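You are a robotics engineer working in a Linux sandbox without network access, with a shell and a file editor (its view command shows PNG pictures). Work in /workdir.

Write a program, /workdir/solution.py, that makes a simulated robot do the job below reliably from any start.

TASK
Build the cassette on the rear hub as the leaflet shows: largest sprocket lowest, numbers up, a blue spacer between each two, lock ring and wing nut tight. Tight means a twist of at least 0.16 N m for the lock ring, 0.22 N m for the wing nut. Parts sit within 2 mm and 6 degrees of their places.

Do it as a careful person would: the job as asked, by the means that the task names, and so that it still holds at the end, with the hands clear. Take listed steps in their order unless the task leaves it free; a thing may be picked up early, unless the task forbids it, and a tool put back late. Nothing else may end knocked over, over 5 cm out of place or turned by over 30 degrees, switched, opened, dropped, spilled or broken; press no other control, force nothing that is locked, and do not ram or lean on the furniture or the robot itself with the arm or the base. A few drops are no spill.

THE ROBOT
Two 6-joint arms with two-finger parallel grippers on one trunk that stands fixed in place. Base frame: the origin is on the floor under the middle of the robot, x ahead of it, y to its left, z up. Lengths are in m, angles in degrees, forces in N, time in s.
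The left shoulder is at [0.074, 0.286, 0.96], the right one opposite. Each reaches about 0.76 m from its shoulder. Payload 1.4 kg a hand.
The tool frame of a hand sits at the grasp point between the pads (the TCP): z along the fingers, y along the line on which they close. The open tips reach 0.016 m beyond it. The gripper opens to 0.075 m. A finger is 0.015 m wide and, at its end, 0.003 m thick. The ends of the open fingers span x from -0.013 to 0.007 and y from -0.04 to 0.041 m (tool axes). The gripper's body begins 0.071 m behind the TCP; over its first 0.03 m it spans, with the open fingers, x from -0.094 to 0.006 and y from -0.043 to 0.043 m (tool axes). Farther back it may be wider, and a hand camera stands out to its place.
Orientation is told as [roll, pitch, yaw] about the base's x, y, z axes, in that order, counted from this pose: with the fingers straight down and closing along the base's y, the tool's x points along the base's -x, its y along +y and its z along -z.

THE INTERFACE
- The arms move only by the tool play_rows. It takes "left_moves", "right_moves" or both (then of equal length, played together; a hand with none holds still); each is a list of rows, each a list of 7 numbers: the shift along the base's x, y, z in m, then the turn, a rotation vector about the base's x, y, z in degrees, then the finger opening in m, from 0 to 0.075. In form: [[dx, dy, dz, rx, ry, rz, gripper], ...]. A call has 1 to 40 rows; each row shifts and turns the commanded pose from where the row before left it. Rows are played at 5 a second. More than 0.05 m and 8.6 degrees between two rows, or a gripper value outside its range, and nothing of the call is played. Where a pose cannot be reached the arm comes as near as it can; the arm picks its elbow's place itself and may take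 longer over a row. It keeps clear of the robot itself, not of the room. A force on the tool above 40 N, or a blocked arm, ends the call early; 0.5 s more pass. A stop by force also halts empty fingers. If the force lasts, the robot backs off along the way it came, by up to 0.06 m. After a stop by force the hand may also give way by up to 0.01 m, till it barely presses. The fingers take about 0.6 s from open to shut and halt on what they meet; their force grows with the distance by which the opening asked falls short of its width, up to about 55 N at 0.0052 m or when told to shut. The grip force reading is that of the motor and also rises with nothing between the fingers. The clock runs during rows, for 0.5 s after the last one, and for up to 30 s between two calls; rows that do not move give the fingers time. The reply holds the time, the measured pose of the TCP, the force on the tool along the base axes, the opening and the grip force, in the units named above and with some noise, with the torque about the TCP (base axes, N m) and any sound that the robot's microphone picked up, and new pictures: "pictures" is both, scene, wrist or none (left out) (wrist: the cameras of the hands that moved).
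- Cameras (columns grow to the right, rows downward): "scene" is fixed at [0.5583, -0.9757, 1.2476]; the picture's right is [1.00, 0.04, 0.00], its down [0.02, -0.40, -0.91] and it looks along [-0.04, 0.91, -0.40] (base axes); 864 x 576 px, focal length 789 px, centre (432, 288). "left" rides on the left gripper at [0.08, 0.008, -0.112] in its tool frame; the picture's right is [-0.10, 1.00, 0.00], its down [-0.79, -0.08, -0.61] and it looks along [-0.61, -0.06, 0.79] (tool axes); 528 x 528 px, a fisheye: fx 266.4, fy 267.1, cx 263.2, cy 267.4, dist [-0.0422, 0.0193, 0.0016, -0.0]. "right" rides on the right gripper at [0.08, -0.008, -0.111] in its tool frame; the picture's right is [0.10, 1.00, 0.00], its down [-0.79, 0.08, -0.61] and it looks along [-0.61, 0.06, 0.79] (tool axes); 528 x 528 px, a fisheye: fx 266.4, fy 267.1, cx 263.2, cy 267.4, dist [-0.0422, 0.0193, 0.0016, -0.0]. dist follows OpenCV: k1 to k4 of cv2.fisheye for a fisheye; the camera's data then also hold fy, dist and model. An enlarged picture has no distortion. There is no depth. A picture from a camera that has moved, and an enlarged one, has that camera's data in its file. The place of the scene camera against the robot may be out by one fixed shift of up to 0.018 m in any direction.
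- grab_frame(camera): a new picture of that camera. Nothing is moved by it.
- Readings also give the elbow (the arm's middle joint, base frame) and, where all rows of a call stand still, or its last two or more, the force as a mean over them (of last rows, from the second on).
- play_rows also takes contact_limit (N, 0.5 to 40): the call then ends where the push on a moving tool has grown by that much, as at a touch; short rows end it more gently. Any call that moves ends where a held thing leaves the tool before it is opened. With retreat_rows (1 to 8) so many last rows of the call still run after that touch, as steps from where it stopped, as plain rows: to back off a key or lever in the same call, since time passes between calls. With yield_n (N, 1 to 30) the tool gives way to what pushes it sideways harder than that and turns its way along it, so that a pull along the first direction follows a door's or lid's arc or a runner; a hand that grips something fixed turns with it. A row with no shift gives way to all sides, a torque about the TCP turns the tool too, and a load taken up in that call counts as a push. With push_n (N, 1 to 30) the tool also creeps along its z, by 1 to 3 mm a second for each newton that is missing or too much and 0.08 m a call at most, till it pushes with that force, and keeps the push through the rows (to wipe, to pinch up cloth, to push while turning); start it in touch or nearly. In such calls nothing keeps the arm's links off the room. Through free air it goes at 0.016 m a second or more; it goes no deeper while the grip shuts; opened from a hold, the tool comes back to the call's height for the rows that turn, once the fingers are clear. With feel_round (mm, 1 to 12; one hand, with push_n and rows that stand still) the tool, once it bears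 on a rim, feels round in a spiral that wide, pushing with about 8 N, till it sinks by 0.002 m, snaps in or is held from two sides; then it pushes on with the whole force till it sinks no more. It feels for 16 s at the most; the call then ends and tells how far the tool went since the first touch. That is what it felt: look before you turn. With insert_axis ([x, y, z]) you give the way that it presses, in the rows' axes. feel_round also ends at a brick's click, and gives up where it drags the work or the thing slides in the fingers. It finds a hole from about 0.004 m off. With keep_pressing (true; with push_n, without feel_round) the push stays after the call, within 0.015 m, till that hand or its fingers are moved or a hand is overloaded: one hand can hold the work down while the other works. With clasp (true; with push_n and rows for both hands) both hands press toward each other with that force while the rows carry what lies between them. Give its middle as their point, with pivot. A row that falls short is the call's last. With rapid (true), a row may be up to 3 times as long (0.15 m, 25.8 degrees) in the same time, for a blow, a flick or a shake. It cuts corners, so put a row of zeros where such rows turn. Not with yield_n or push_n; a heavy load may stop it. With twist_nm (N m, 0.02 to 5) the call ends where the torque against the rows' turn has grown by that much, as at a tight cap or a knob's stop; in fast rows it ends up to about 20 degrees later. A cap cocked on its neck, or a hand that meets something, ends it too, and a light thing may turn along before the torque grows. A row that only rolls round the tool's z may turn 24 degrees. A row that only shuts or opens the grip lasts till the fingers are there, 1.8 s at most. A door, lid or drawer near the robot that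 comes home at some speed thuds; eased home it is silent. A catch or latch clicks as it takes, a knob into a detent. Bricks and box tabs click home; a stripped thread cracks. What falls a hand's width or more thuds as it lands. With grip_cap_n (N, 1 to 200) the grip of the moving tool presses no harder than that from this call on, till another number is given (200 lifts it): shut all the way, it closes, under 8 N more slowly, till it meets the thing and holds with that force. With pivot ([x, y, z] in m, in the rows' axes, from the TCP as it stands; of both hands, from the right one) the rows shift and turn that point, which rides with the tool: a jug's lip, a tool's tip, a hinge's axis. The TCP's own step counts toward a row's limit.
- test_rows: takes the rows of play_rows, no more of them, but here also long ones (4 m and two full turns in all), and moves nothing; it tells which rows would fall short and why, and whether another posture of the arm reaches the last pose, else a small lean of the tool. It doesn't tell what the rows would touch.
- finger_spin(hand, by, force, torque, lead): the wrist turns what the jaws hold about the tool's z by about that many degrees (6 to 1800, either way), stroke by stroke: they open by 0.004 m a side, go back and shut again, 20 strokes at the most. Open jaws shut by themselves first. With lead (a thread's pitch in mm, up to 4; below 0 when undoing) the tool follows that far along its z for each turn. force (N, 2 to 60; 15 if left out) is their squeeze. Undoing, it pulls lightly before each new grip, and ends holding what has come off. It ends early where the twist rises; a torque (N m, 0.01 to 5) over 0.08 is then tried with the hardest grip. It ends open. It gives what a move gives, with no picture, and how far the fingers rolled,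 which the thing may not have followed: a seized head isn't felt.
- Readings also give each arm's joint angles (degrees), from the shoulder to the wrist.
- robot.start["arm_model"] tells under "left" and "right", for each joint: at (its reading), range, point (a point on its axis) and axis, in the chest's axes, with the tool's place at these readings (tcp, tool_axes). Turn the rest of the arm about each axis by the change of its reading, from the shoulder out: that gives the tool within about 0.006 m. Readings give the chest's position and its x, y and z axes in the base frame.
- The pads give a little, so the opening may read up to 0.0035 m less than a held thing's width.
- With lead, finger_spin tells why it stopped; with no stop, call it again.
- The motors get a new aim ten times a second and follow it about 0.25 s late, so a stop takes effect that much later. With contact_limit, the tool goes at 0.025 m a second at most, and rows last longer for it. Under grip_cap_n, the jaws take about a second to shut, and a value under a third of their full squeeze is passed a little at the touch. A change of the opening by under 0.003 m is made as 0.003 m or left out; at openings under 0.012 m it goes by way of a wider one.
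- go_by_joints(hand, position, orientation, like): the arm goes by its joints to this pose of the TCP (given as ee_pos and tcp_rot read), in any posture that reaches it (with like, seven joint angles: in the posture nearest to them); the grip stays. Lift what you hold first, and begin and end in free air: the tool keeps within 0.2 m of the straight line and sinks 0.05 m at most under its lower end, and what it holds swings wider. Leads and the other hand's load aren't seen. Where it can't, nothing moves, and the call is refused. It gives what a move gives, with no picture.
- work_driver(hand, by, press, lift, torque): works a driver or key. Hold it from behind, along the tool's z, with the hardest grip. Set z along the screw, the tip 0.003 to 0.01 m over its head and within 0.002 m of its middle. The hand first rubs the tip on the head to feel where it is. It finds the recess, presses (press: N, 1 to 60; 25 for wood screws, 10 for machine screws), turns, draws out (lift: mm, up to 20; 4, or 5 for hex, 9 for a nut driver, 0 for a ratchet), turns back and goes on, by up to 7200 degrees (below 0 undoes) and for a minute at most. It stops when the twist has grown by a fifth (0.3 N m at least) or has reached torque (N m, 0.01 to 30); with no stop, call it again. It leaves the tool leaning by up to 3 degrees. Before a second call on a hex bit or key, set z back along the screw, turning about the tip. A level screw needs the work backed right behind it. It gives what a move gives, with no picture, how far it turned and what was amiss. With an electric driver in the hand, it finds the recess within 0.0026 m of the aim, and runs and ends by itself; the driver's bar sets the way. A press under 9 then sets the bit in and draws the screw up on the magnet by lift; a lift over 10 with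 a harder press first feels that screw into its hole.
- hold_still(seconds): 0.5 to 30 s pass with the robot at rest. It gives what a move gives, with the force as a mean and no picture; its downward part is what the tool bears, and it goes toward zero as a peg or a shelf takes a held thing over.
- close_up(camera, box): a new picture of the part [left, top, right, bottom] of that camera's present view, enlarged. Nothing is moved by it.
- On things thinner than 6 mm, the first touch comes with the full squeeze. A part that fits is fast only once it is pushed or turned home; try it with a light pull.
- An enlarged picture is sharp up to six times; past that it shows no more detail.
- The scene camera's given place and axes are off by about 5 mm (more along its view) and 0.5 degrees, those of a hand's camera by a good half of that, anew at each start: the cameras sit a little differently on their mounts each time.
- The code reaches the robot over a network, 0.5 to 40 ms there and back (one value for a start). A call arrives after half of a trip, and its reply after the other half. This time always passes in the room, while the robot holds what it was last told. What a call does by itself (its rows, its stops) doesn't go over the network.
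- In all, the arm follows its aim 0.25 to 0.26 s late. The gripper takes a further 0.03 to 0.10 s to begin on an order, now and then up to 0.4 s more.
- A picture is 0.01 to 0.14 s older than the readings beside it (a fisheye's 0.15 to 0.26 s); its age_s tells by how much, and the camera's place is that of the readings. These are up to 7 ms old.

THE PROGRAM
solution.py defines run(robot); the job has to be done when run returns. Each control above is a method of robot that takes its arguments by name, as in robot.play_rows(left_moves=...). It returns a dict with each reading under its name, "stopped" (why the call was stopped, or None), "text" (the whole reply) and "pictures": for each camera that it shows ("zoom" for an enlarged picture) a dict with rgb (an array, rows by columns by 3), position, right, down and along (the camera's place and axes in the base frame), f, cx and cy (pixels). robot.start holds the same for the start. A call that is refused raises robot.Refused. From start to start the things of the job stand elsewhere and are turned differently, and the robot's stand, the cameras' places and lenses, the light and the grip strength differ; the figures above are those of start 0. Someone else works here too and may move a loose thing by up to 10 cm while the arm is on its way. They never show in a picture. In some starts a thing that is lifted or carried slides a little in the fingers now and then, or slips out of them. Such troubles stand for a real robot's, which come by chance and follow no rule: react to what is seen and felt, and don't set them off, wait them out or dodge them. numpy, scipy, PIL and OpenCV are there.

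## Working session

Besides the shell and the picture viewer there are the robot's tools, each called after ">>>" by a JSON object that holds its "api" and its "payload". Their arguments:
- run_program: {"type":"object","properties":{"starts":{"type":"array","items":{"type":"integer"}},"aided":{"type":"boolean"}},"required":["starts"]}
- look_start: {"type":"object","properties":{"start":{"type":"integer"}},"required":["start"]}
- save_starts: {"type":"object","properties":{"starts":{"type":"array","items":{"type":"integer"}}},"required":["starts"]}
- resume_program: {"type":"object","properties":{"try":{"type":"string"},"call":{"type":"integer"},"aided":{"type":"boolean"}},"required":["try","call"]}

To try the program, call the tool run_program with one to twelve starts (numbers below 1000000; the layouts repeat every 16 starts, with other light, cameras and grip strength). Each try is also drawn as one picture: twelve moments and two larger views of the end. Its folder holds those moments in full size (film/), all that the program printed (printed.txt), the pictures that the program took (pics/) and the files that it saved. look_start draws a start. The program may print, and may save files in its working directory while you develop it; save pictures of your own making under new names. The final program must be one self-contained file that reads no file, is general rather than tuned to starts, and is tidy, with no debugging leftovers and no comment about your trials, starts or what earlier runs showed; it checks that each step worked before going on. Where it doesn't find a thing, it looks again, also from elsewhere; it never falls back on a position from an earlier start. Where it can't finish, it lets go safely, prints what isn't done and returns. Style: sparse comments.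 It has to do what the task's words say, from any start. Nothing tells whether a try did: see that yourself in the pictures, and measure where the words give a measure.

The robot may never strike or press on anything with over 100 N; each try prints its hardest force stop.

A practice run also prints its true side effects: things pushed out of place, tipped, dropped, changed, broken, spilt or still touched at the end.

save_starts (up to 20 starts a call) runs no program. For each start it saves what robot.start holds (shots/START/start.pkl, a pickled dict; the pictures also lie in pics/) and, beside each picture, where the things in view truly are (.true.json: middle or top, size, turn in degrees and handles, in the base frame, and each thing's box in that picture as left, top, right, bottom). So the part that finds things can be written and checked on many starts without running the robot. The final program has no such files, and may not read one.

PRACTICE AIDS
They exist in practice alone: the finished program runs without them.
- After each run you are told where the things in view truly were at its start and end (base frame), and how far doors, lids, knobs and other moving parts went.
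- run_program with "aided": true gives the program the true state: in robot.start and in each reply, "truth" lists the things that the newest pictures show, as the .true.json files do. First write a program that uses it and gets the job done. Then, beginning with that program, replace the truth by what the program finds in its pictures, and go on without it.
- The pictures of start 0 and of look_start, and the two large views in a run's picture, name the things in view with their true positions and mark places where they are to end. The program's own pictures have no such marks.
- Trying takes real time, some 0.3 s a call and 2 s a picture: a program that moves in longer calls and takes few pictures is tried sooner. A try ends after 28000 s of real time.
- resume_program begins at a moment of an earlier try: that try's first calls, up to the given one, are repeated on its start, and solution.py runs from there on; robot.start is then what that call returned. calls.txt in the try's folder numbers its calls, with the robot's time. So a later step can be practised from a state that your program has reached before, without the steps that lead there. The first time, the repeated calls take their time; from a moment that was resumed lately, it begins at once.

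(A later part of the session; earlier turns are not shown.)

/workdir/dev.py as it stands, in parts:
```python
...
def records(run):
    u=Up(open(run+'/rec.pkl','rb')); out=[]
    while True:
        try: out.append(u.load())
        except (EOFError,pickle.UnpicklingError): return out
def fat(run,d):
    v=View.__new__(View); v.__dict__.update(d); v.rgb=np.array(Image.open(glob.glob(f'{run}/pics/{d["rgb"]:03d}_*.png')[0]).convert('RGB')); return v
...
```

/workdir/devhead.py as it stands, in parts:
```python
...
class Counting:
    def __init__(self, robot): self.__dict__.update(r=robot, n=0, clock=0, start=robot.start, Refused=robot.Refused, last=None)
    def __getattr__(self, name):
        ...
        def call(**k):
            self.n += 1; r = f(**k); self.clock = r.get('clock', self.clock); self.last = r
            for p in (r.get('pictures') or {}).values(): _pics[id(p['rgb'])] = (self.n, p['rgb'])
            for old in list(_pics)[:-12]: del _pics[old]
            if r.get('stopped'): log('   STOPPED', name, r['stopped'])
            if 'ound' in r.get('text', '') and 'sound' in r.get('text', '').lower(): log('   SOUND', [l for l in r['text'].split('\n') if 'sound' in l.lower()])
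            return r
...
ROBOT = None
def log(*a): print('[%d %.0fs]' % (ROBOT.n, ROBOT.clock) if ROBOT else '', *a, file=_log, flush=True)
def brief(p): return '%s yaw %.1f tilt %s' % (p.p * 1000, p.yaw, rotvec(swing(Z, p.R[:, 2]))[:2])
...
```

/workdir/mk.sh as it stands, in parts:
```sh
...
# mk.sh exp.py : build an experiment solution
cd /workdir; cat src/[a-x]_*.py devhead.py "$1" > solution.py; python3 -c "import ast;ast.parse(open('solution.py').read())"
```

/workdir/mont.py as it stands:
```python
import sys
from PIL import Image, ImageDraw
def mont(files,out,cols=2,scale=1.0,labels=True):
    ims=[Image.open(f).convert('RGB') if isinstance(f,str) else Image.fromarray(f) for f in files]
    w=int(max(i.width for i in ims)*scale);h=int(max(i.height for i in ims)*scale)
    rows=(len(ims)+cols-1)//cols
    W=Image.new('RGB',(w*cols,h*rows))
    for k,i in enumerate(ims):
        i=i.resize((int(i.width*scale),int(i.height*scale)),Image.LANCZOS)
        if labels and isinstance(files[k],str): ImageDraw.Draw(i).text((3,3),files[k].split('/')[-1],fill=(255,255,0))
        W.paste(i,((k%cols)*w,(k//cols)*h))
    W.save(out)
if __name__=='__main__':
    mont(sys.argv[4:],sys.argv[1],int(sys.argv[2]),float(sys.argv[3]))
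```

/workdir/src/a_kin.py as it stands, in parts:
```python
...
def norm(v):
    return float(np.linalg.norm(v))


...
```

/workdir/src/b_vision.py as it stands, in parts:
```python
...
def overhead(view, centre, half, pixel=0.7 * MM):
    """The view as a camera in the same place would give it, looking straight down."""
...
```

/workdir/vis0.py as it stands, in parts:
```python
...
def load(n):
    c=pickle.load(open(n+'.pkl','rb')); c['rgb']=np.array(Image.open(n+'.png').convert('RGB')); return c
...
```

>>> {"api": "run_program", "payload": {"starts": [0,1,3,5,6,8,12,15], "aided": true}}

```text
start 0: the program ran to its end; ended at 34 s after 35 calls; force stops 0; side effects: none; picture: runs/014_start0/film.png
truly, at the start (base frame, m): rear hub middle [0.544, 0.0, 0.829], turned -90.0 degrees; spoke guard middle [0.65, 0.346, 0.762], turned -88.0 degrees; thirty-two tooth sprocket middle [0.655, 0.186, 0.762], turned -88.0 degrees; spacer middle [0.535, -0.211, 0.764], turned -90.0 degrees; twenty-eight tooth sprocket middle [0.49, 0.346, 0.762], turned -88.0 degrees; spacer middle [0.535, -0.291, 0.764], turned -90.0 degrees; twenty-four tooth sprocket middle [0.489, 0.181, 0.762], turned -88.0 degrees; spacer middle [0.435, -0.126, 0.764], turned -90.0 degrees; twenty-one tooth sprocket middle [0.618, -0.137, 0.762], turned -90.0 degrees; spacer middle [0.46, -0.196, 0.764], turned -90.0 degrees; eighteen tooth sprocket middle [0.622, -0.367, 0.762], turned -90.0 degrees; spacer middle [0.468, -0.266, 0.764], turned -90.0 degrees; sixteen tooth sprocket middle [0.625, -0.255, 0.762], turned -90.0 degrees; spacer middle [0.455, -0.336, 0.764], turned -90.0 degrees; fourteen tooth sprocket middle [0.512, -0.127, 0.762], turned -90.0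 degrees; spacer middle [0.388, -0.181, 0.764], turned -90.0 degrees
truly, at the end (base frame, m): rear hub middle [0.544, 0.0, 0.829], turned -90.0 degrees; spoke guard middle [0.65, 0.346, 0.762], turned -88.0 degrees; thirty-two tooth sprocket middle [0.655, 0.186, 0.762], turned -88.0 degrees; spacer middle [0.535, -0.211, 0.764], turned -90.0 degrees; twenty-eight tooth sprocket middle [0.49, 0.346, 0.762], turned -88.0 degrees; spacer middle [0.535, -0.291, 0.764], turned -90.0 degrees; twenty-four tooth sprocket middle [0.489, 0.181, 0.762], turned -88.0 degrees; spacer middle [0.435, -0.126, 0.764], turned -90.0 degrees; twenty-one tooth sprocket middle [0.618, -0.137, 0.762], turned -90.0 degrees; spacer middle [0.46, -0.196, 0.764], turned -90.0 degrees; eighteen tooth sprocket middle [0.622, -0.367, 0.762], turned -90.0 degrees; spacer middle [0.468, -0.266, 0.764], turned -90.0 degrees; sixteen tooth sprocket middle [0.625, -0.255, 0.762], turned -90.0 degrees; spacer middle [0.455, -0.336, 0.764], turned -90.0 degrees; fourteen tooth sprocket middle [0.512, -0.127, 0.762], turned -90.0 degrees; spacer middle [0.388, -0.181, 0.764], turned -90.0 degrees

start 1: the program ran to its end; ended at 36 s after 38 calls; force stops 0; side effects: none; picture: runs/014_start1/film.png
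truly, at the start (base frame, m): rear hub middle [0.54, 0.05, 0.829], turned -90.0 degrees; spoke guard middle [0.581, 0.41, 0.762], turned -96.0 degrees; thirty-two tooth sprocket middle [0.564, 0.251, 0.762], turned -96.0 degrees; spacer middle [0.539, -0.162, 0.764], turned -89.0 degrees; twenty-eight tooth sprocket middle [0.423, 0.432, 0.762], turned -96.0 degrees; spacer middle [0.539, -0.242, 0.764], turned -89.0 degrees; twenty-four tooth sprocket middle [0.399, 0.269, 0.762], turned -96.0 degrees; spacer middle [0.438, -0.078, 0.764], turned -89.0 degrees; twenty-one tooth sprocket middle [0.621, -0.087, 0.762], turned -89.0 degrees; spacer middle [0.463, -0.147, 0.764], turned -89.0 degrees; eighteen tooth sprocket middle [0.627, -0.317, 0.762], turned -89.0 degrees; spacer middle [0.472, -0.217, 0.764], turned -89.0 degrees; sixteen tooth sprocket middle [0.629, -0.205, 0.762], turned -89.0 degrees; spacer middle [0.46, -0.288, 0.764], turned -89.0 degrees; fourteen tooth sprocket middle [0.515, -0.078, 0.762], turned -89.0 degrees; spacer middle [0.391, -0.133, 0.764], turned -89.0 degrees
truly, at the end (base frame, m): rear hub middle [0.54, 0.05, 0.829], turned -90.0 degrees; spoke guard middle [0.581, 0.41, 0.762], turned -96.0 degrees; thirty-two tooth sprocket middle [0.564, 0.251, 0.762], turned -96.0 degrees; spacer middle [0.539, -0.162, 0.764], turned -89.0 degrees; twenty-eight tooth sprocket middle [0.423, 0.432, 0.762], turned -96.0 degrees; spacer middle [0.539, -0.242, 0.764], turned -89.0 degrees; twenty-four tooth sprocket middle [0.399, 0.269, 0.762], turned -96.0 degrees; spacer middle [0.438, -0.078, 0.764], turned -89.0 degrees; twenty-one tooth sprocket middle [0.621, -0.087, 0.762], turned -89.0 degrees; spacer middle [0.463, -0.147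, 0.764], turned -89.0 degrees; eighteen tooth sprocket middle [0.627, -0.317, 0.762], turned -89.0 degrees; spacer middle [0.472, -0.217, 0.764], turned -89.0 degrees; sixteen tooth sprocket middle [0.629, -0.205, 0.762], turned -89.0 degrees; spacer middle [0.46, -0.288, 0.764], turned -89.0 degrees; fourteen tooth sprocket middle [0.515, -0.078, 0.762], turned -89.0 degrees; spacer middle [0.391, -0.133, 0.764], turned -89.0 degrees

start 3: the program ran to its end; ended at 31 s after 34 calls; force stops 0; side effects: none; picture: runs/014_start3/film.png
truly, at the start (base frame, m): rear hub middle [0.49, 0.15, 0.829], turned -90.0 degrees; spoke guard middle [0.591, 0.484, 0.762], turned -89.0 degrees; thirty-two tooth sprocket middle [0.595, 0.324, 0.762], turned -89.0 degrees; spacer middle [0.507, -0.067, 0.764], turned -93.0 degrees; twenty-eight tooth sprocket middle [0.432, 0.485, 0.762], turned -89.0 degrees; spacer middle [0.503, -0.146, 0.764], turned -93.0 degrees; twenty-four tooth sprocket middle [0.43, 0.32, 0.762], turned -89.0 degrees; spacer middle [0.412, 0.024, 0.764], turned -93.0 degrees; twenty-one tooth sprocket middle [0.594, 0.003, 0.762], turned -93.0 degrees; spacer middle [0.433, -0.048, 0.764], turned -93.0 degrees; eighteen tooth sprocket middle [0.585, -0.227, 0.762], turned -93.0 degrees; spacer middle [0.437, -0.118, 0.764], turned -93.0 degrees; sixteen tooth sprocket middle [0.594, -0.116, 0.762], turned -93.0 degrees; spacer middle [0.42, -0.187, 0.764], turned -93.0 degrees; fourteen tooth sprocket middle [0.489, 0.018, 0.762], turned -93.0 degrees; spacer middle [0.362, -0.029, 0.764], turned -93.0 degrees
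truly, at the end (base frame, m): rear hub middle [0.49, 0.15, 0.829], turned -90.0 degrees; spoke guard middle [0.591, 0.484, 0.762], turned -89.0 degrees; thirty-two tooth sprocket middle [0.595, 0.324, 0.762], turned -89.0 degrees; spacer middle [0.507, -0.067, 0.764], turned -93.0 degrees; twenty-eight tooth sprocket middle [0.432, 0.485, 0.762], turned -89.0 degrees; spacer middle [0.503, -0.146, 0.764], turned -93.0 degrees; twenty-four tooth sprocket middle [0.43, 0.32, 0.762], turned -89.0 degrees; spacer middle [0.412, 0.024, 0.764], turned -93.0 degrees; twenty-one tooth sprocket middle [0.594, 0.003, 0.762], turned -93.0 degrees; spacer middle [0.433, -0.048, 0.764], turned -93.0 degrees; eighteen tooth sprocket middle [0.585, -0.227, 0.762], turned -93.0 degrees; spacer middle [0.437, -0.118, 0.764], turned -93.0 degrees; sixteen tooth sprocket middle [0.594, -0.116, 0.762], turned -93.0 degrees; spacer middle [0.42, -0.187, 0.764], turned -93.0 degrees; fourteen tooth sprocket middle [0.489, 0.018, 0.762], turned -93.0 degrees; spacer middle [0.362, -0.029, 0.764], turned -93.0 degrees

start 5: the program ran to its end; ended at 34 s after 38 calls; force stops 0; side effects: none; picture: runs/014_start5/film.png
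truly, at the start (base frame, m): rear hub middle [0.438, 0.152, 0.829], turned -88.0 degrees; spoke guard middle [0.568, 0.498, 0.762], turned -90.0 degrees; thirty-two tooth sprocket middle [0.569, 0.338, 0.762], turned -90.0 degrees; spacer middle [0.435, -0.061, 0.764], turned -90.0 degrees; twenty-eight tooth sprocket middle [0.41, 0.503, 0.762], turned -90.0 degrees; spacer middle [0.435, -0.141, 0.764], turned -90.0 degrees; twenty-four tooth sprocket middle [0.403, 0.338, 0.762], turned -90.0 degrees; spacer middle [0.335, 0.024, 0.764], turned -90.0 degrees; twenty-one tooth sprocket middle [0.518, 0.013, 0.762], turned -90.0 degrees; spacer middle [0.36, -0.046, 0.764], turned -90.0 degrees; eighteen tooth sprocket middle [0.522, -0.217, 0.762], turned -90.0 degrees; spacer middle [0.368, -0.116, 0.764], turned -90.0 degrees; sixteen tooth sprocket middle [0.525, -0.105, 0.762], turned -90.0 degrees; spacer middle [0.355, -0.186, 0.764], turned -90.0 degrees; fourteen tooth sprocket middle [0.412, 0.023, 0.762], turned -90.0 degrees; spacer middle [0.288, -0.031, 0.764], turned -90.0 degrees
truly, at the end (base frame, m): rear hub middle [0.438, 0.152, 0.829], turned -88.0 degrees; spoke guard middle [0.568, 0.498, 0.762], turned -90.0 degrees; thirty-two tooth sprocket middle [0.569, 0.338, 0.762], turned -90.0 degrees; spacer middle [0.435, -0.061, 0.764], turned -90.0 degrees; twenty-eight tooth sprocket middle [0.41, 0.503, 0.762], turned -90.0 degrees; spacer middle [0.435, -0.141, 0.764], turned -90.0 degrees; twenty-four tooth sprocket middle [0.403, 0.338, 0.762], turned -90.0 degrees; spacer middle [0.335, 0.024, 0.764], turned -90.0 degrees; twenty-one tooth sprocket middle [0.518, 0.013, 0.762], turned -90.0 degrees; spacer middle [0.36, -0.046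, 0.764], turned -90.0 degrees; eighteen tooth sprocket middle [0.522, -0.217, 0.762], turned -90.0 degrees; spacer middle [0.368, -0.116, 0.764], turned -90.0 degrees; sixteen tooth sprocket middle [0.525, -0.105, 0.762], turned -90.0 degrees; spacer middle [0.355, -0.186, 0.764], turned -90.0 degrees; fourteen tooth sprocket middle [0.412, 0.023, 0.762], turned -90.0 degrees; spacer middle [0.288, -0.031, 0.764], turned -90.0 degrees

start 6: the program ran to its end; ended at 33 s after 36 calls; force stops 0; side effects: none; picture: runs/014_start6/film.png
truly, at the start (base frame, m): rear hub middle [0.575, 0.15, 0.829], turned 164.0 degrees; spoke guard middle [0.583, 0.476, 0.762], turned -95.0 degrees; thirty-two tooth sprocket middle [0.57, 0.316, 0.762], turned -95.0 degrees; spacer middle [0.557, -0.064, 0.764], turned -90.0 degrees; twenty-eight tooth sprocket middle [0.425, 0.494, 0.762], turned -95.0 degrees; spacer middle [0.558, -0.144, 0.764], turned -90.0 degrees; twenty-four tooth sprocket middle [0.404, 0.33, 0.762], turned -95.0 degrees; spacer middle [0.457, 0.02, 0.764], turned -90.0 degrees; twenty-one tooth sprocket middle [0.64, 0.01, 0.762], turned -90.0 degrees; spacer middle [0.482, -0.05, 0.764], turned -90.0 degrees; eighteen tooth sprocket middle [0.645, -0.22, 0.762], turned -90.0 degrees; spacer middle [0.49, -0.12, 0.764], turned -90.0 degrees; sixteen tooth sprocket middle [0.647, -0.108, 0.762], turned -90.0 degrees; spacer middle [0.478, -0.19, 0.764], turned -90.0 degrees; fourteen tooth sprocket middle [0.534, 0.019, 0.762], turned -90.0 degrees; spacer middle [0.41, -0.035, 0.764], turned -90.0 degrees
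truly, at the end (base frame, m): rear hub middle [0.575, 0.15, 0.829], turned 164.0 degrees; spoke guard middle [0.583, 0.476, 0.762], turned -95.0 degrees; thirty-two tooth sprocket middle [0.57, 0.316, 0.762], turned -95.0 degrees; spacer middle [0.557, -0.064, 0.764], turned -90.0 degrees; twenty-eight tooth sprocket middle [0.425, 0.494, 0.762], turned -95.0 degrees; spacer middle [0.558, -0.144, 0.764], turned -90.0 degrees; twenty-four tooth sprocket middle [0.404, 0.33, 0.762], turned -95.0 degrees; spacer middle [0.457, 0.02, 0.764], turned -90.0 degrees; twenty-one tooth sprocket middle [0.64, 0.01, 0.762], turned -90.0 degrees; spacer middle [0.482, -0.05, 0.764], turned -90.0 degrees; eighteen tooth sprocket middle [0.645, -0.22, 0.762], turned -90.0 degrees; spacer middle [0.49, -0.12, 0.764], turned -90.0 degrees; sixteen tooth sprocket middle [0.647, -0.108, 0.762], turned -90.0 degrees; spacer middle [0.478, -0.19, 0.764], turned -90.0 degrees; fourteen tooth sprocket middle [0.534, 0.019, 0.762], turned -90.0 degrees; spacer middle [0.41, -0.035, 0.764], turned -90.0 degrees

start 8: the program ran to its end; ended at 37 s after 42 calls; force stops 0; side effects: none; picture: runs/014_start8/film.png
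truly, at the start (base frame, m): rear hub middle [0.44, 0.15, 0.829], turned -90.0 degrees; spoke guard middle [0.501, 0.504, 0.762], turned -86.0 degrees; thirty-two tooth sprocket middle [0.514, 0.345, 0.762], turned -86.0 degrees; spacer middle [0.428, -0.067, 0.764], turned -89.0 degrees; twenty-eight tooth sprocket middle [0.342, 0.497, 0.762], turned -86.0 degrees; spacer middle [0.429, -0.147, 0.764], turned -89.0 degrees; twenty-four tooth sprocket middle [0.348, 0.332, 0.762], turned -86.0 degrees; spacer middle [0.327, 0.017, 0.764], turned -89.0 degrees; twenty-one tooth sprocket middle [0.51, 0.008, 0.762], turned -89.0 degrees; spacer middle [0.353, -0.053, 0.764], turned -89.0 degrees; eighteen tooth sprocket middle [0.516, -0.222, 0.762], turned -89.0 degrees; spacer middle [0.361, -0.122, 0.764], turned -89.0 degrees; sixteen tooth sprocket middle [0.518, -0.11, 0.762], turned -89.0 degrees; spacer middle [0.349, -0.193, 0.764], turned -89.0 degrees; fourteen tooth sprocket middle [0.404, 0.017, 0.762], turned -89.0 degrees; spacer middle [0.28, -0.038, 0.764], turned -89.0 degrees
truly, at the end (base frame, m): rear hub middle [0.44, 0.15, 0.829], turned -90.0 degrees; spoke guard middle [0.501, 0.504, 0.762], turned -86.0 degrees; thirty-two tooth sprocket middle [0.514, 0.345, 0.762], turned -86.0 degrees; spacer middle [0.428, -0.067, 0.764], turned -89.0 degrees; twenty-eight tooth sprocket middle [0.342, 0.497, 0.762], turned -86.0 degrees; spacer middle [0.429, -0.147, 0.764], turned -89.0 degrees; twenty-four tooth sprocket middle [0.348, 0.332, 0.762], turned -86.0 degrees; spacer middle [0.327, 0.017, 0.764], turned -89.0 degrees; twenty-one tooth sprocket middle [0.51, 0.008, 0.762], turned -89.0 degrees; spacer middle [0.353, -0.053, 0.764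], turned -89.0 degrees; eighteen tooth sprocket middle [0.516, -0.222, 0.762], turned -89.0 degrees; spacer middle [0.361, -0.122, 0.764], turned -89.0 degrees; sixteen tooth sprocket middle [0.518, -0.11, 0.762], turned -89.0 degrees; spacer middle [0.349, -0.193, 0.764], turned -89.0 degrees; fourteen tooth sprocket middle [0.404, 0.017, 0.762], turned -89.0 degrees; spacer middle [0.28, -0.038, 0.764], turned -89.0 degrees

start 12: the program ran to its end; ended at 33 s after 35 calls; force stops 0; side effects: none; picture: runs/014_start12/film.png
truly, at the start (base frame, m): rear hub middle [0.54, 0.05, 0.829], turned -90.0 degrees; spoke guard middle [0.565, 0.408, 0.762], turned -90.0 degrees; thirty-two tooth sprocket middle [0.567, 0.249, 0.762], turned -90.0 degrees; spacer middle [0.535, -0.161, 0.764], turned -90.0 degrees; twenty-eight tooth sprocket middle [0.406, 0.413, 0.762], turned -90.0 degrees; spacer middle [0.535, -0.241, 0.764], turned -90.0 degrees; twenty-four tooth sprocket middle [0.401, 0.248, 0.762], turned -90.0 degrees; spacer middle [0.435, -0.076, 0.764], turned -90.0 degrees; twenty-one tooth sprocket middle [0.618, -0.087, 0.762], turned -90.0 degrees; spacer middle [0.46, -0.146, 0.764], turned -90.0 degrees; eighteen tooth sprocket middle [0.622, -0.317, 0.762], turned -90.0 degrees; spacer middle [0.468, -0.216, 0.764], turned -90.0 degrees; sixteen tooth sprocket middle [0.625, -0.205, 0.762], turned -90.0 degrees; spacer middle [0.455, -0.286, 0.764], turned -90.0 degrees; fourteen tooth sprocket middle [0.512, -0.077, 0.762], turned -90.0 degrees; spacer middle [0.388, -0.131, 0.764], turned -90.0 degrees
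truly, at the end (base frame, m): rear hub middle [0.54, 0.05, 0.829], turned -90.0 degrees; spoke guard middle [0.565, 0.408, 0.762], turned -90.0 degrees; thirty-two tooth sprocket middle [0.567, 0.249, 0.762], turned -90.0 degrees; spacer middle [0.535, -0.161, 0.764], turned -90.0 degrees; twenty-eight tooth sprocket middle [0.406, 0.413, 0.762], turned -90.0 degrees; spacer middle [0.535, -0.241, 0.764], turned -90.0 degrees; twenty-four tooth sprocket middle [0.401, 0.248, 0.762], turned -90.0 degrees; spacer middle [0.435, -0.076, 0.764], turned -90.0 degrees; twenty-one tooth sprocket middle [0.618, -0.087, 0.762], turned -90.0 degrees; spacer middle [0.46, -0.146, 0.764], turned -90.0 degrees; eighteen tooth sprocket middle [0.622, -0.317, 0.762], turned -90.0 degrees; spacer middle [0.468, -0.216, 0.764], turned -90.0 degrees; sixteen tooth sprocket middle [0.625, -0.205, 0.762], turned -90.0 degrees; spacer middle [0.455, -0.286, 0.764], turned -90.0 degrees; fourteen tooth sprocket middle [0.512, -0.077, 0.762], turned -90.0 degrees; spacer middle [0.388, -0.131, 0.764], turned -90.0 degrees

start 15: the program ran to its end; ended at 33 s after 37 calls; force stops 0; side effects: none; picture: runs/014_start15/film.png
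truly, at the start (base frame, m): rear hub middle [0.49, 0.2, 0.829], turned -90.0 degrees; spoke guard middle [0.517, 0.523, 0.762], turned -92.0 degrees; thirty-two tooth sprocket middle [0.513, 0.363, 0.762], turned -92.0 degrees; spacer middle [0.485, -0.011, 0.764], turned -90.0 degrees; twenty-eight tooth sprocket middle [0.359, 0.533, 0.762], turned -92.0 degrees; spacer middle [0.485, -0.091, 0.764], turned -90.0 degrees; twenty-four tooth sprocket middle [0.347, 0.368, 0.762], turned -92.0 degrees; spacer middle [0.385, 0.074, 0.764], turned -90.0 degrees; twenty-one tooth sprocket middle [0.568, 0.063, 0.762], turned -90.0 degrees; spacer middle [0.41, 0.004, 0.764], turned -90.0 degrees; eighteen tooth sprocket middle [0.572, -0.167, 0.762], turned -90.0 degrees; spacer middle [0.418, -0.066, 0.764], turned -90.0 degrees; sixteen tooth sprocket middle [0.575, -0.055, 0.762], turned -90.0 degrees; spacer middle [0.405, -0.136, 0.764], turned -90.0 degrees; fourteen tooth sprocket middle [0.462, 0.073, 0.762], turned -90.0 degrees; spacer middle [0.338, 0.019, 0.764], turned -90.0 degrees
truly, at the end (base frame, m): rear hub middle [0.49, 0.2, 0.829], turned -90.0 degrees; spoke guard middle [0.517, 0.523, 0.762], turned -92.0 degrees; thirty-two tooth sprocket middle [0.513, 0.363, 0.762], turned -92.0 degrees; spacer middle [0.485, -0.011, 0.764], turned -90.0 degrees; twenty-eight tooth sprocket middle [0.359, 0.533, 0.762], turned -92.0 degrees; spacer middle [0.485, -0.091, 0.764], turned -90.0 degrees; twenty-four tooth sprocket middle [0.347, 0.368, 0.762], turned -92.0 degrees; spacer middle [0.385, 0.074, 0.764], turned -90.0 degrees; twenty-one tooth sprocket middle [0.568, 0.063, 0.762], turned -90.0 degrees; spacer middle [0.41, 0.004, 0.764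], turned -90.0 degrees; eighteen tooth sprocket middle [0.572, -0.167, 0.762], turned -90.0 degrees; spacer middle [0.418, -0.066, 0.764], turned -90.0 degrees; sixteen tooth sprocket middle [0.575, -0.055, 0.762], turned -90.0 degrees; spacer middle [0.405, -0.136, 0.764], turned -90.0 degrees; fourteen tooth sprocket middle [0.462, 0.073, 0.762], turned -90.0 degrees; spacer middle [0.338, 0.019, 0.764], turned -90.0 degrees
```

```bash
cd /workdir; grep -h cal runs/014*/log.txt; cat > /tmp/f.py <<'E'
from dev import *
ims=[]
for st,ks in ((0,range(8)),(1,(4,6)),(8,(6,)),(12,(6,))):
    run=f'runs/014_start{st}'; R=records(run)
    for k in ks:
        r=R[k]; v=fat(run,r['view']); ims.append(overhead(v,r['cell'],.2).rgb)
mont(ims,'/tmp/m.png',4,.7)
E
python3 - < /tmp/f.py
```

```text
[5 6s] cal left 0.6246760106354794 [-2.33  0.59 -3.14]
[23 24s] cal right 0.6948489070175186 [2.6  0.55 2.8 ]
[5 6s] cal left 0.6480956562651844 [ 0.09  2.1  -1.86]
[24 24s] cal right 0.7265967546947418 [-1.89 -2.42  4.29]
[5 6s] cal left 0.6672889528766511 [-0.64  2.33  2.08]
[23 23s] cal right 0.7275630489247974 [-0.81  1.37  2.11]
[5 5s] cal left 0.6322725306821879 [-0.43  2.04  0.97]
[23 22s] cal right 0.6063459488765273 [-0.18  1.66  3.14]
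[5 6s] cal left 0.6729319823718576 [-3.5  -0.04 -1.17]
[22 21s] cal right 0.6979167653770043 [ 1.08 -0.01  3.35]
[5 6s] cal left 0.5793650793650794 [-2.79  0.17  1.68]
[24 22s] cal right 0.6708953765334276 [-0.28 -5.26  4.19]
[5 5s] cal left 0.6437119944858803 [-4.84 -0.89  2.06]
[24 23s] cal right 0.667794939031992 [-0.51 -0.81  2.56]
[5 6s] cal left 0.3687889020909708 [-3.79 -2.96 -1.02]
[12 11s] cal left 0.6916456548940568 [-5.1 -2.6  4. ]
[25 23s] cal right 0.3517176747006714 [-2.42 -1.33  2.56]
[33 30s] cal right 0.67386406624601 [-3.53 -0.92  6.06]Traceback (most recent call last):
  File "<stdin>", line 6, in <module>
  File "/workdir/dev.py", line 63, in fat
    v=View.__new__(View); v.__dict__.update(d); v.rgb=np.array(Image.open(glob.glob(f'{run}/pics/{d["rgb"]:03d}_*.png')[0]).convert('RGB')); return v
                                                                          ~~~~~~~~~~~~~~~~~~~~~~~~~~~~~~~~~~~~~~~~~~~~~^^^
IndexError: list index out of range
```

View /tmp/m.png

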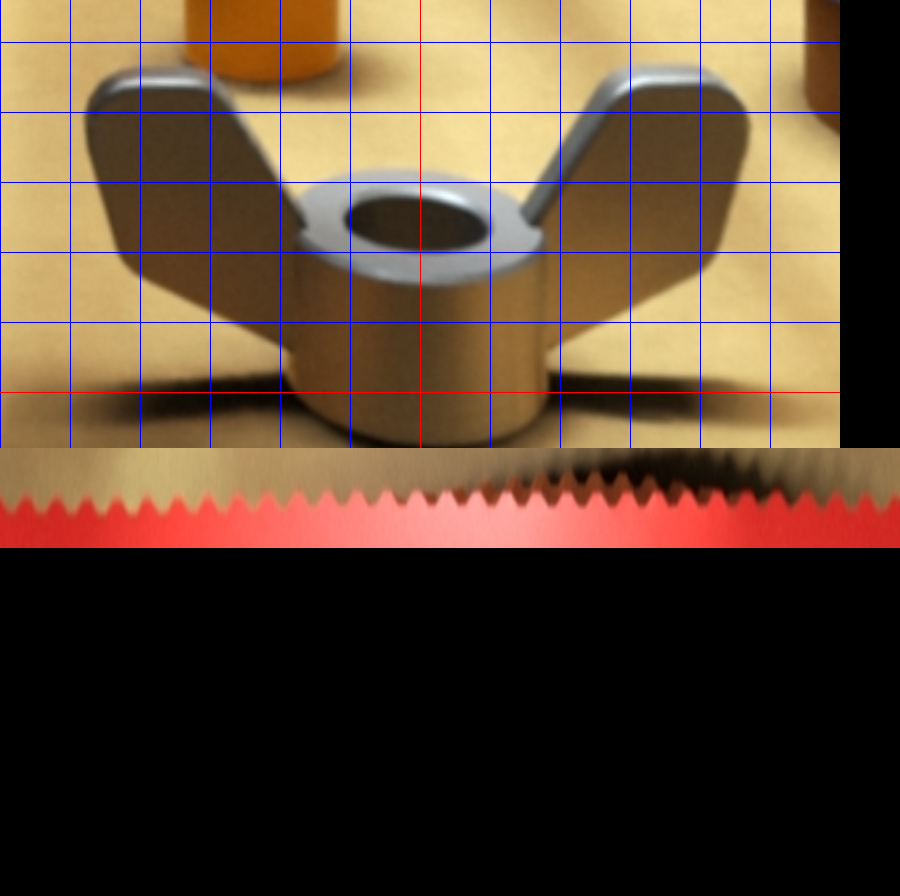

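```bash
cd /workdir && rm -f /tmp/m.png; ls runs/014_start0 runs/014_start0/pics runs/014_start1 runs/014_start1/pics| tr '\n' ' '; cat runs/014_start0/log.txt | head -4; python3 - <<'E'
from dev import *
print([(r['n'],r['view']['rgb']) for r in records('runs/014_start0')])
E
```

```text
runs/014_start0: calls.txt film film.png log.txt pics printed.txt rec.pkl solution.py  runs/014_start0/pics: 000_left.json 000_left.png 000_right.json 000_right.png 000_scene.json 000_scene.png 004_zoom.json 004_zoom.png 008_zoom.json 008_zoom.png 012_zoom.json 012_zoom.png 016_zoom.json 016_zoom.png 020_zoom.json 020_zoom.png 025_zoom.json 025_zoom.png 028_zoom.json 028_zoom.png 033_zoom.json 033_zoom.png 036_zoom.json 036_zoom.png 040_zoom.json 040_zoom.png  runs/014_start1: calls.txt film film.png log.txt pics printed.txt rec.pkl solution.py  runs/014_start1/pics: 000_left.json 000_left.png 000_right.json 000_right.png 000_scene.json 000_scene.png 004_zoom.json 004_zoom.png 008_zoom.json 008_zoom.png 012_zoom.json 012_zoom.png 017_zoom.json 017_zoom.png 022_zoom.json 022_zoom.png 027_zoom.json 027_zoom.png 030_zoom.json 030_zoom.png 035_zoom.json 035_zoom.png 039_zoom.json 039_zoom.png 044_zoom.json 044_zoom.png [5 6s] cal left 0.6246760106354794 [-2.33  0.59 -3.14]
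[7 7s] cell [0.31 0.42 0.76] [0.2  0.36 1.12] (528, 528, 3) [123.1 123.1]
[11 10s] cell [0.56 0.42 0.76] [0.38 0.38 1.09] (528, 528, 3) [176.7 176.7]
[14 14s] cell [0.31 0.17 0.76] [0.2  0.23 1.12] (528, 528, 3) [123.1 123.1]
[(7, 7), (11, 11), (14, 14), (18, 18), (25, 25), (29, 29), (32, 32), (35, 35)]
```

```bash
cd /workdir && sed -n 1,12p runs/014_start0/calls.txt; cat runs/014_start0/pics/008_zoom.json | head -c 900; python3 - <<'E'
s=open('devhead.py').read()
s=s.replace("for p in (r.get('pictures') or {}).values(): _pics[id(p['rgb'])] = (self.n, p['rgb'])","for p in (r.get('pictures') or {}).values(): self.k += 1; _pics[id(p['rgb'])] = (self.k, p['rgb'])").replace("n=0, clock=0","n=0, k=0, clock=0")
s=s.replace("'[%d %.0fs]' % (ROBOT.n, ROBOT.clock)","'[p%d %.1fs]' % (ROBOT.k, ROBOT.clock)")
open('devhead.py','w').write(s)
s=open('dev.py').read()
s=s.replace('''glob.glob(f'{run}/pics/{d["rgb"]:03d}_*.png')[0]''','''picfiles(run)[d["rgb"]-1]''')
s+='''def picfiles(run): return sorted((f for f in glob.glob(run+'/pics/*_zoom.png')),key=lambda f:int(os.path.basename(f).split('_')[0]))
def cells014(st):
    run=f'runs/014_start{st}'; R=records(run); out=[]
    for f in picfiles(run):
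        c=json.load(open(f[:-3]+'json'))
        for r in R:
            if abs(c['f']-r['view']['focal'][0])<.01 and abs(c['cx']-r['view']['centre'][0])<.01 and norm(r['view']['pose'].p-c['position'])<.02:
                d=dict(r['view']); d['rgb']=picfiles(run).index(f)+1; out.append((fat(run,d),r['cell'],r['blind']))
    return out
'''
open('dev.py','w').write(s)
E
cat > /tmp/f.py <<'E'
from dev import *
ims=[]
for st,ks in ((0,range(8)),(1,(4,6)),(8,(6,))):
    C=cells014(st); print(len(C))
    for k in ks:
        v,c,_=C[k]; ims.append(overhead(v,c,.2).rgb)
ims.append(v.rgb)
mont(ims,'/tmp/m.png',4,.7)
E
python3 - < /tmp/f.py
```

```text
1 3.1 s play_rows
2 4.2 s play_rows
3 4.9 s play_rows
4 5.0 s close_up
5 6.1 s play_rows
6 6.8 s play_rows
7 6.8 s close_up
8 8.8 s play_rows
9 9.5 s play_rows
10 10.3 s play_rows
11 10.3 s close_up
12 12.8 s play_rows
{"position": [0.1937, 0.3631, 1.1167], "right": [-0.342, 0.9397, 0.0087], "down": [0.6974, 0.2476, 0.6726], "along": [0.6298, 0.2361, -0.74], "f": 123.1, "cx": 263.8, "cy": 263.8, "age_s": 0.205}8
8
8
```

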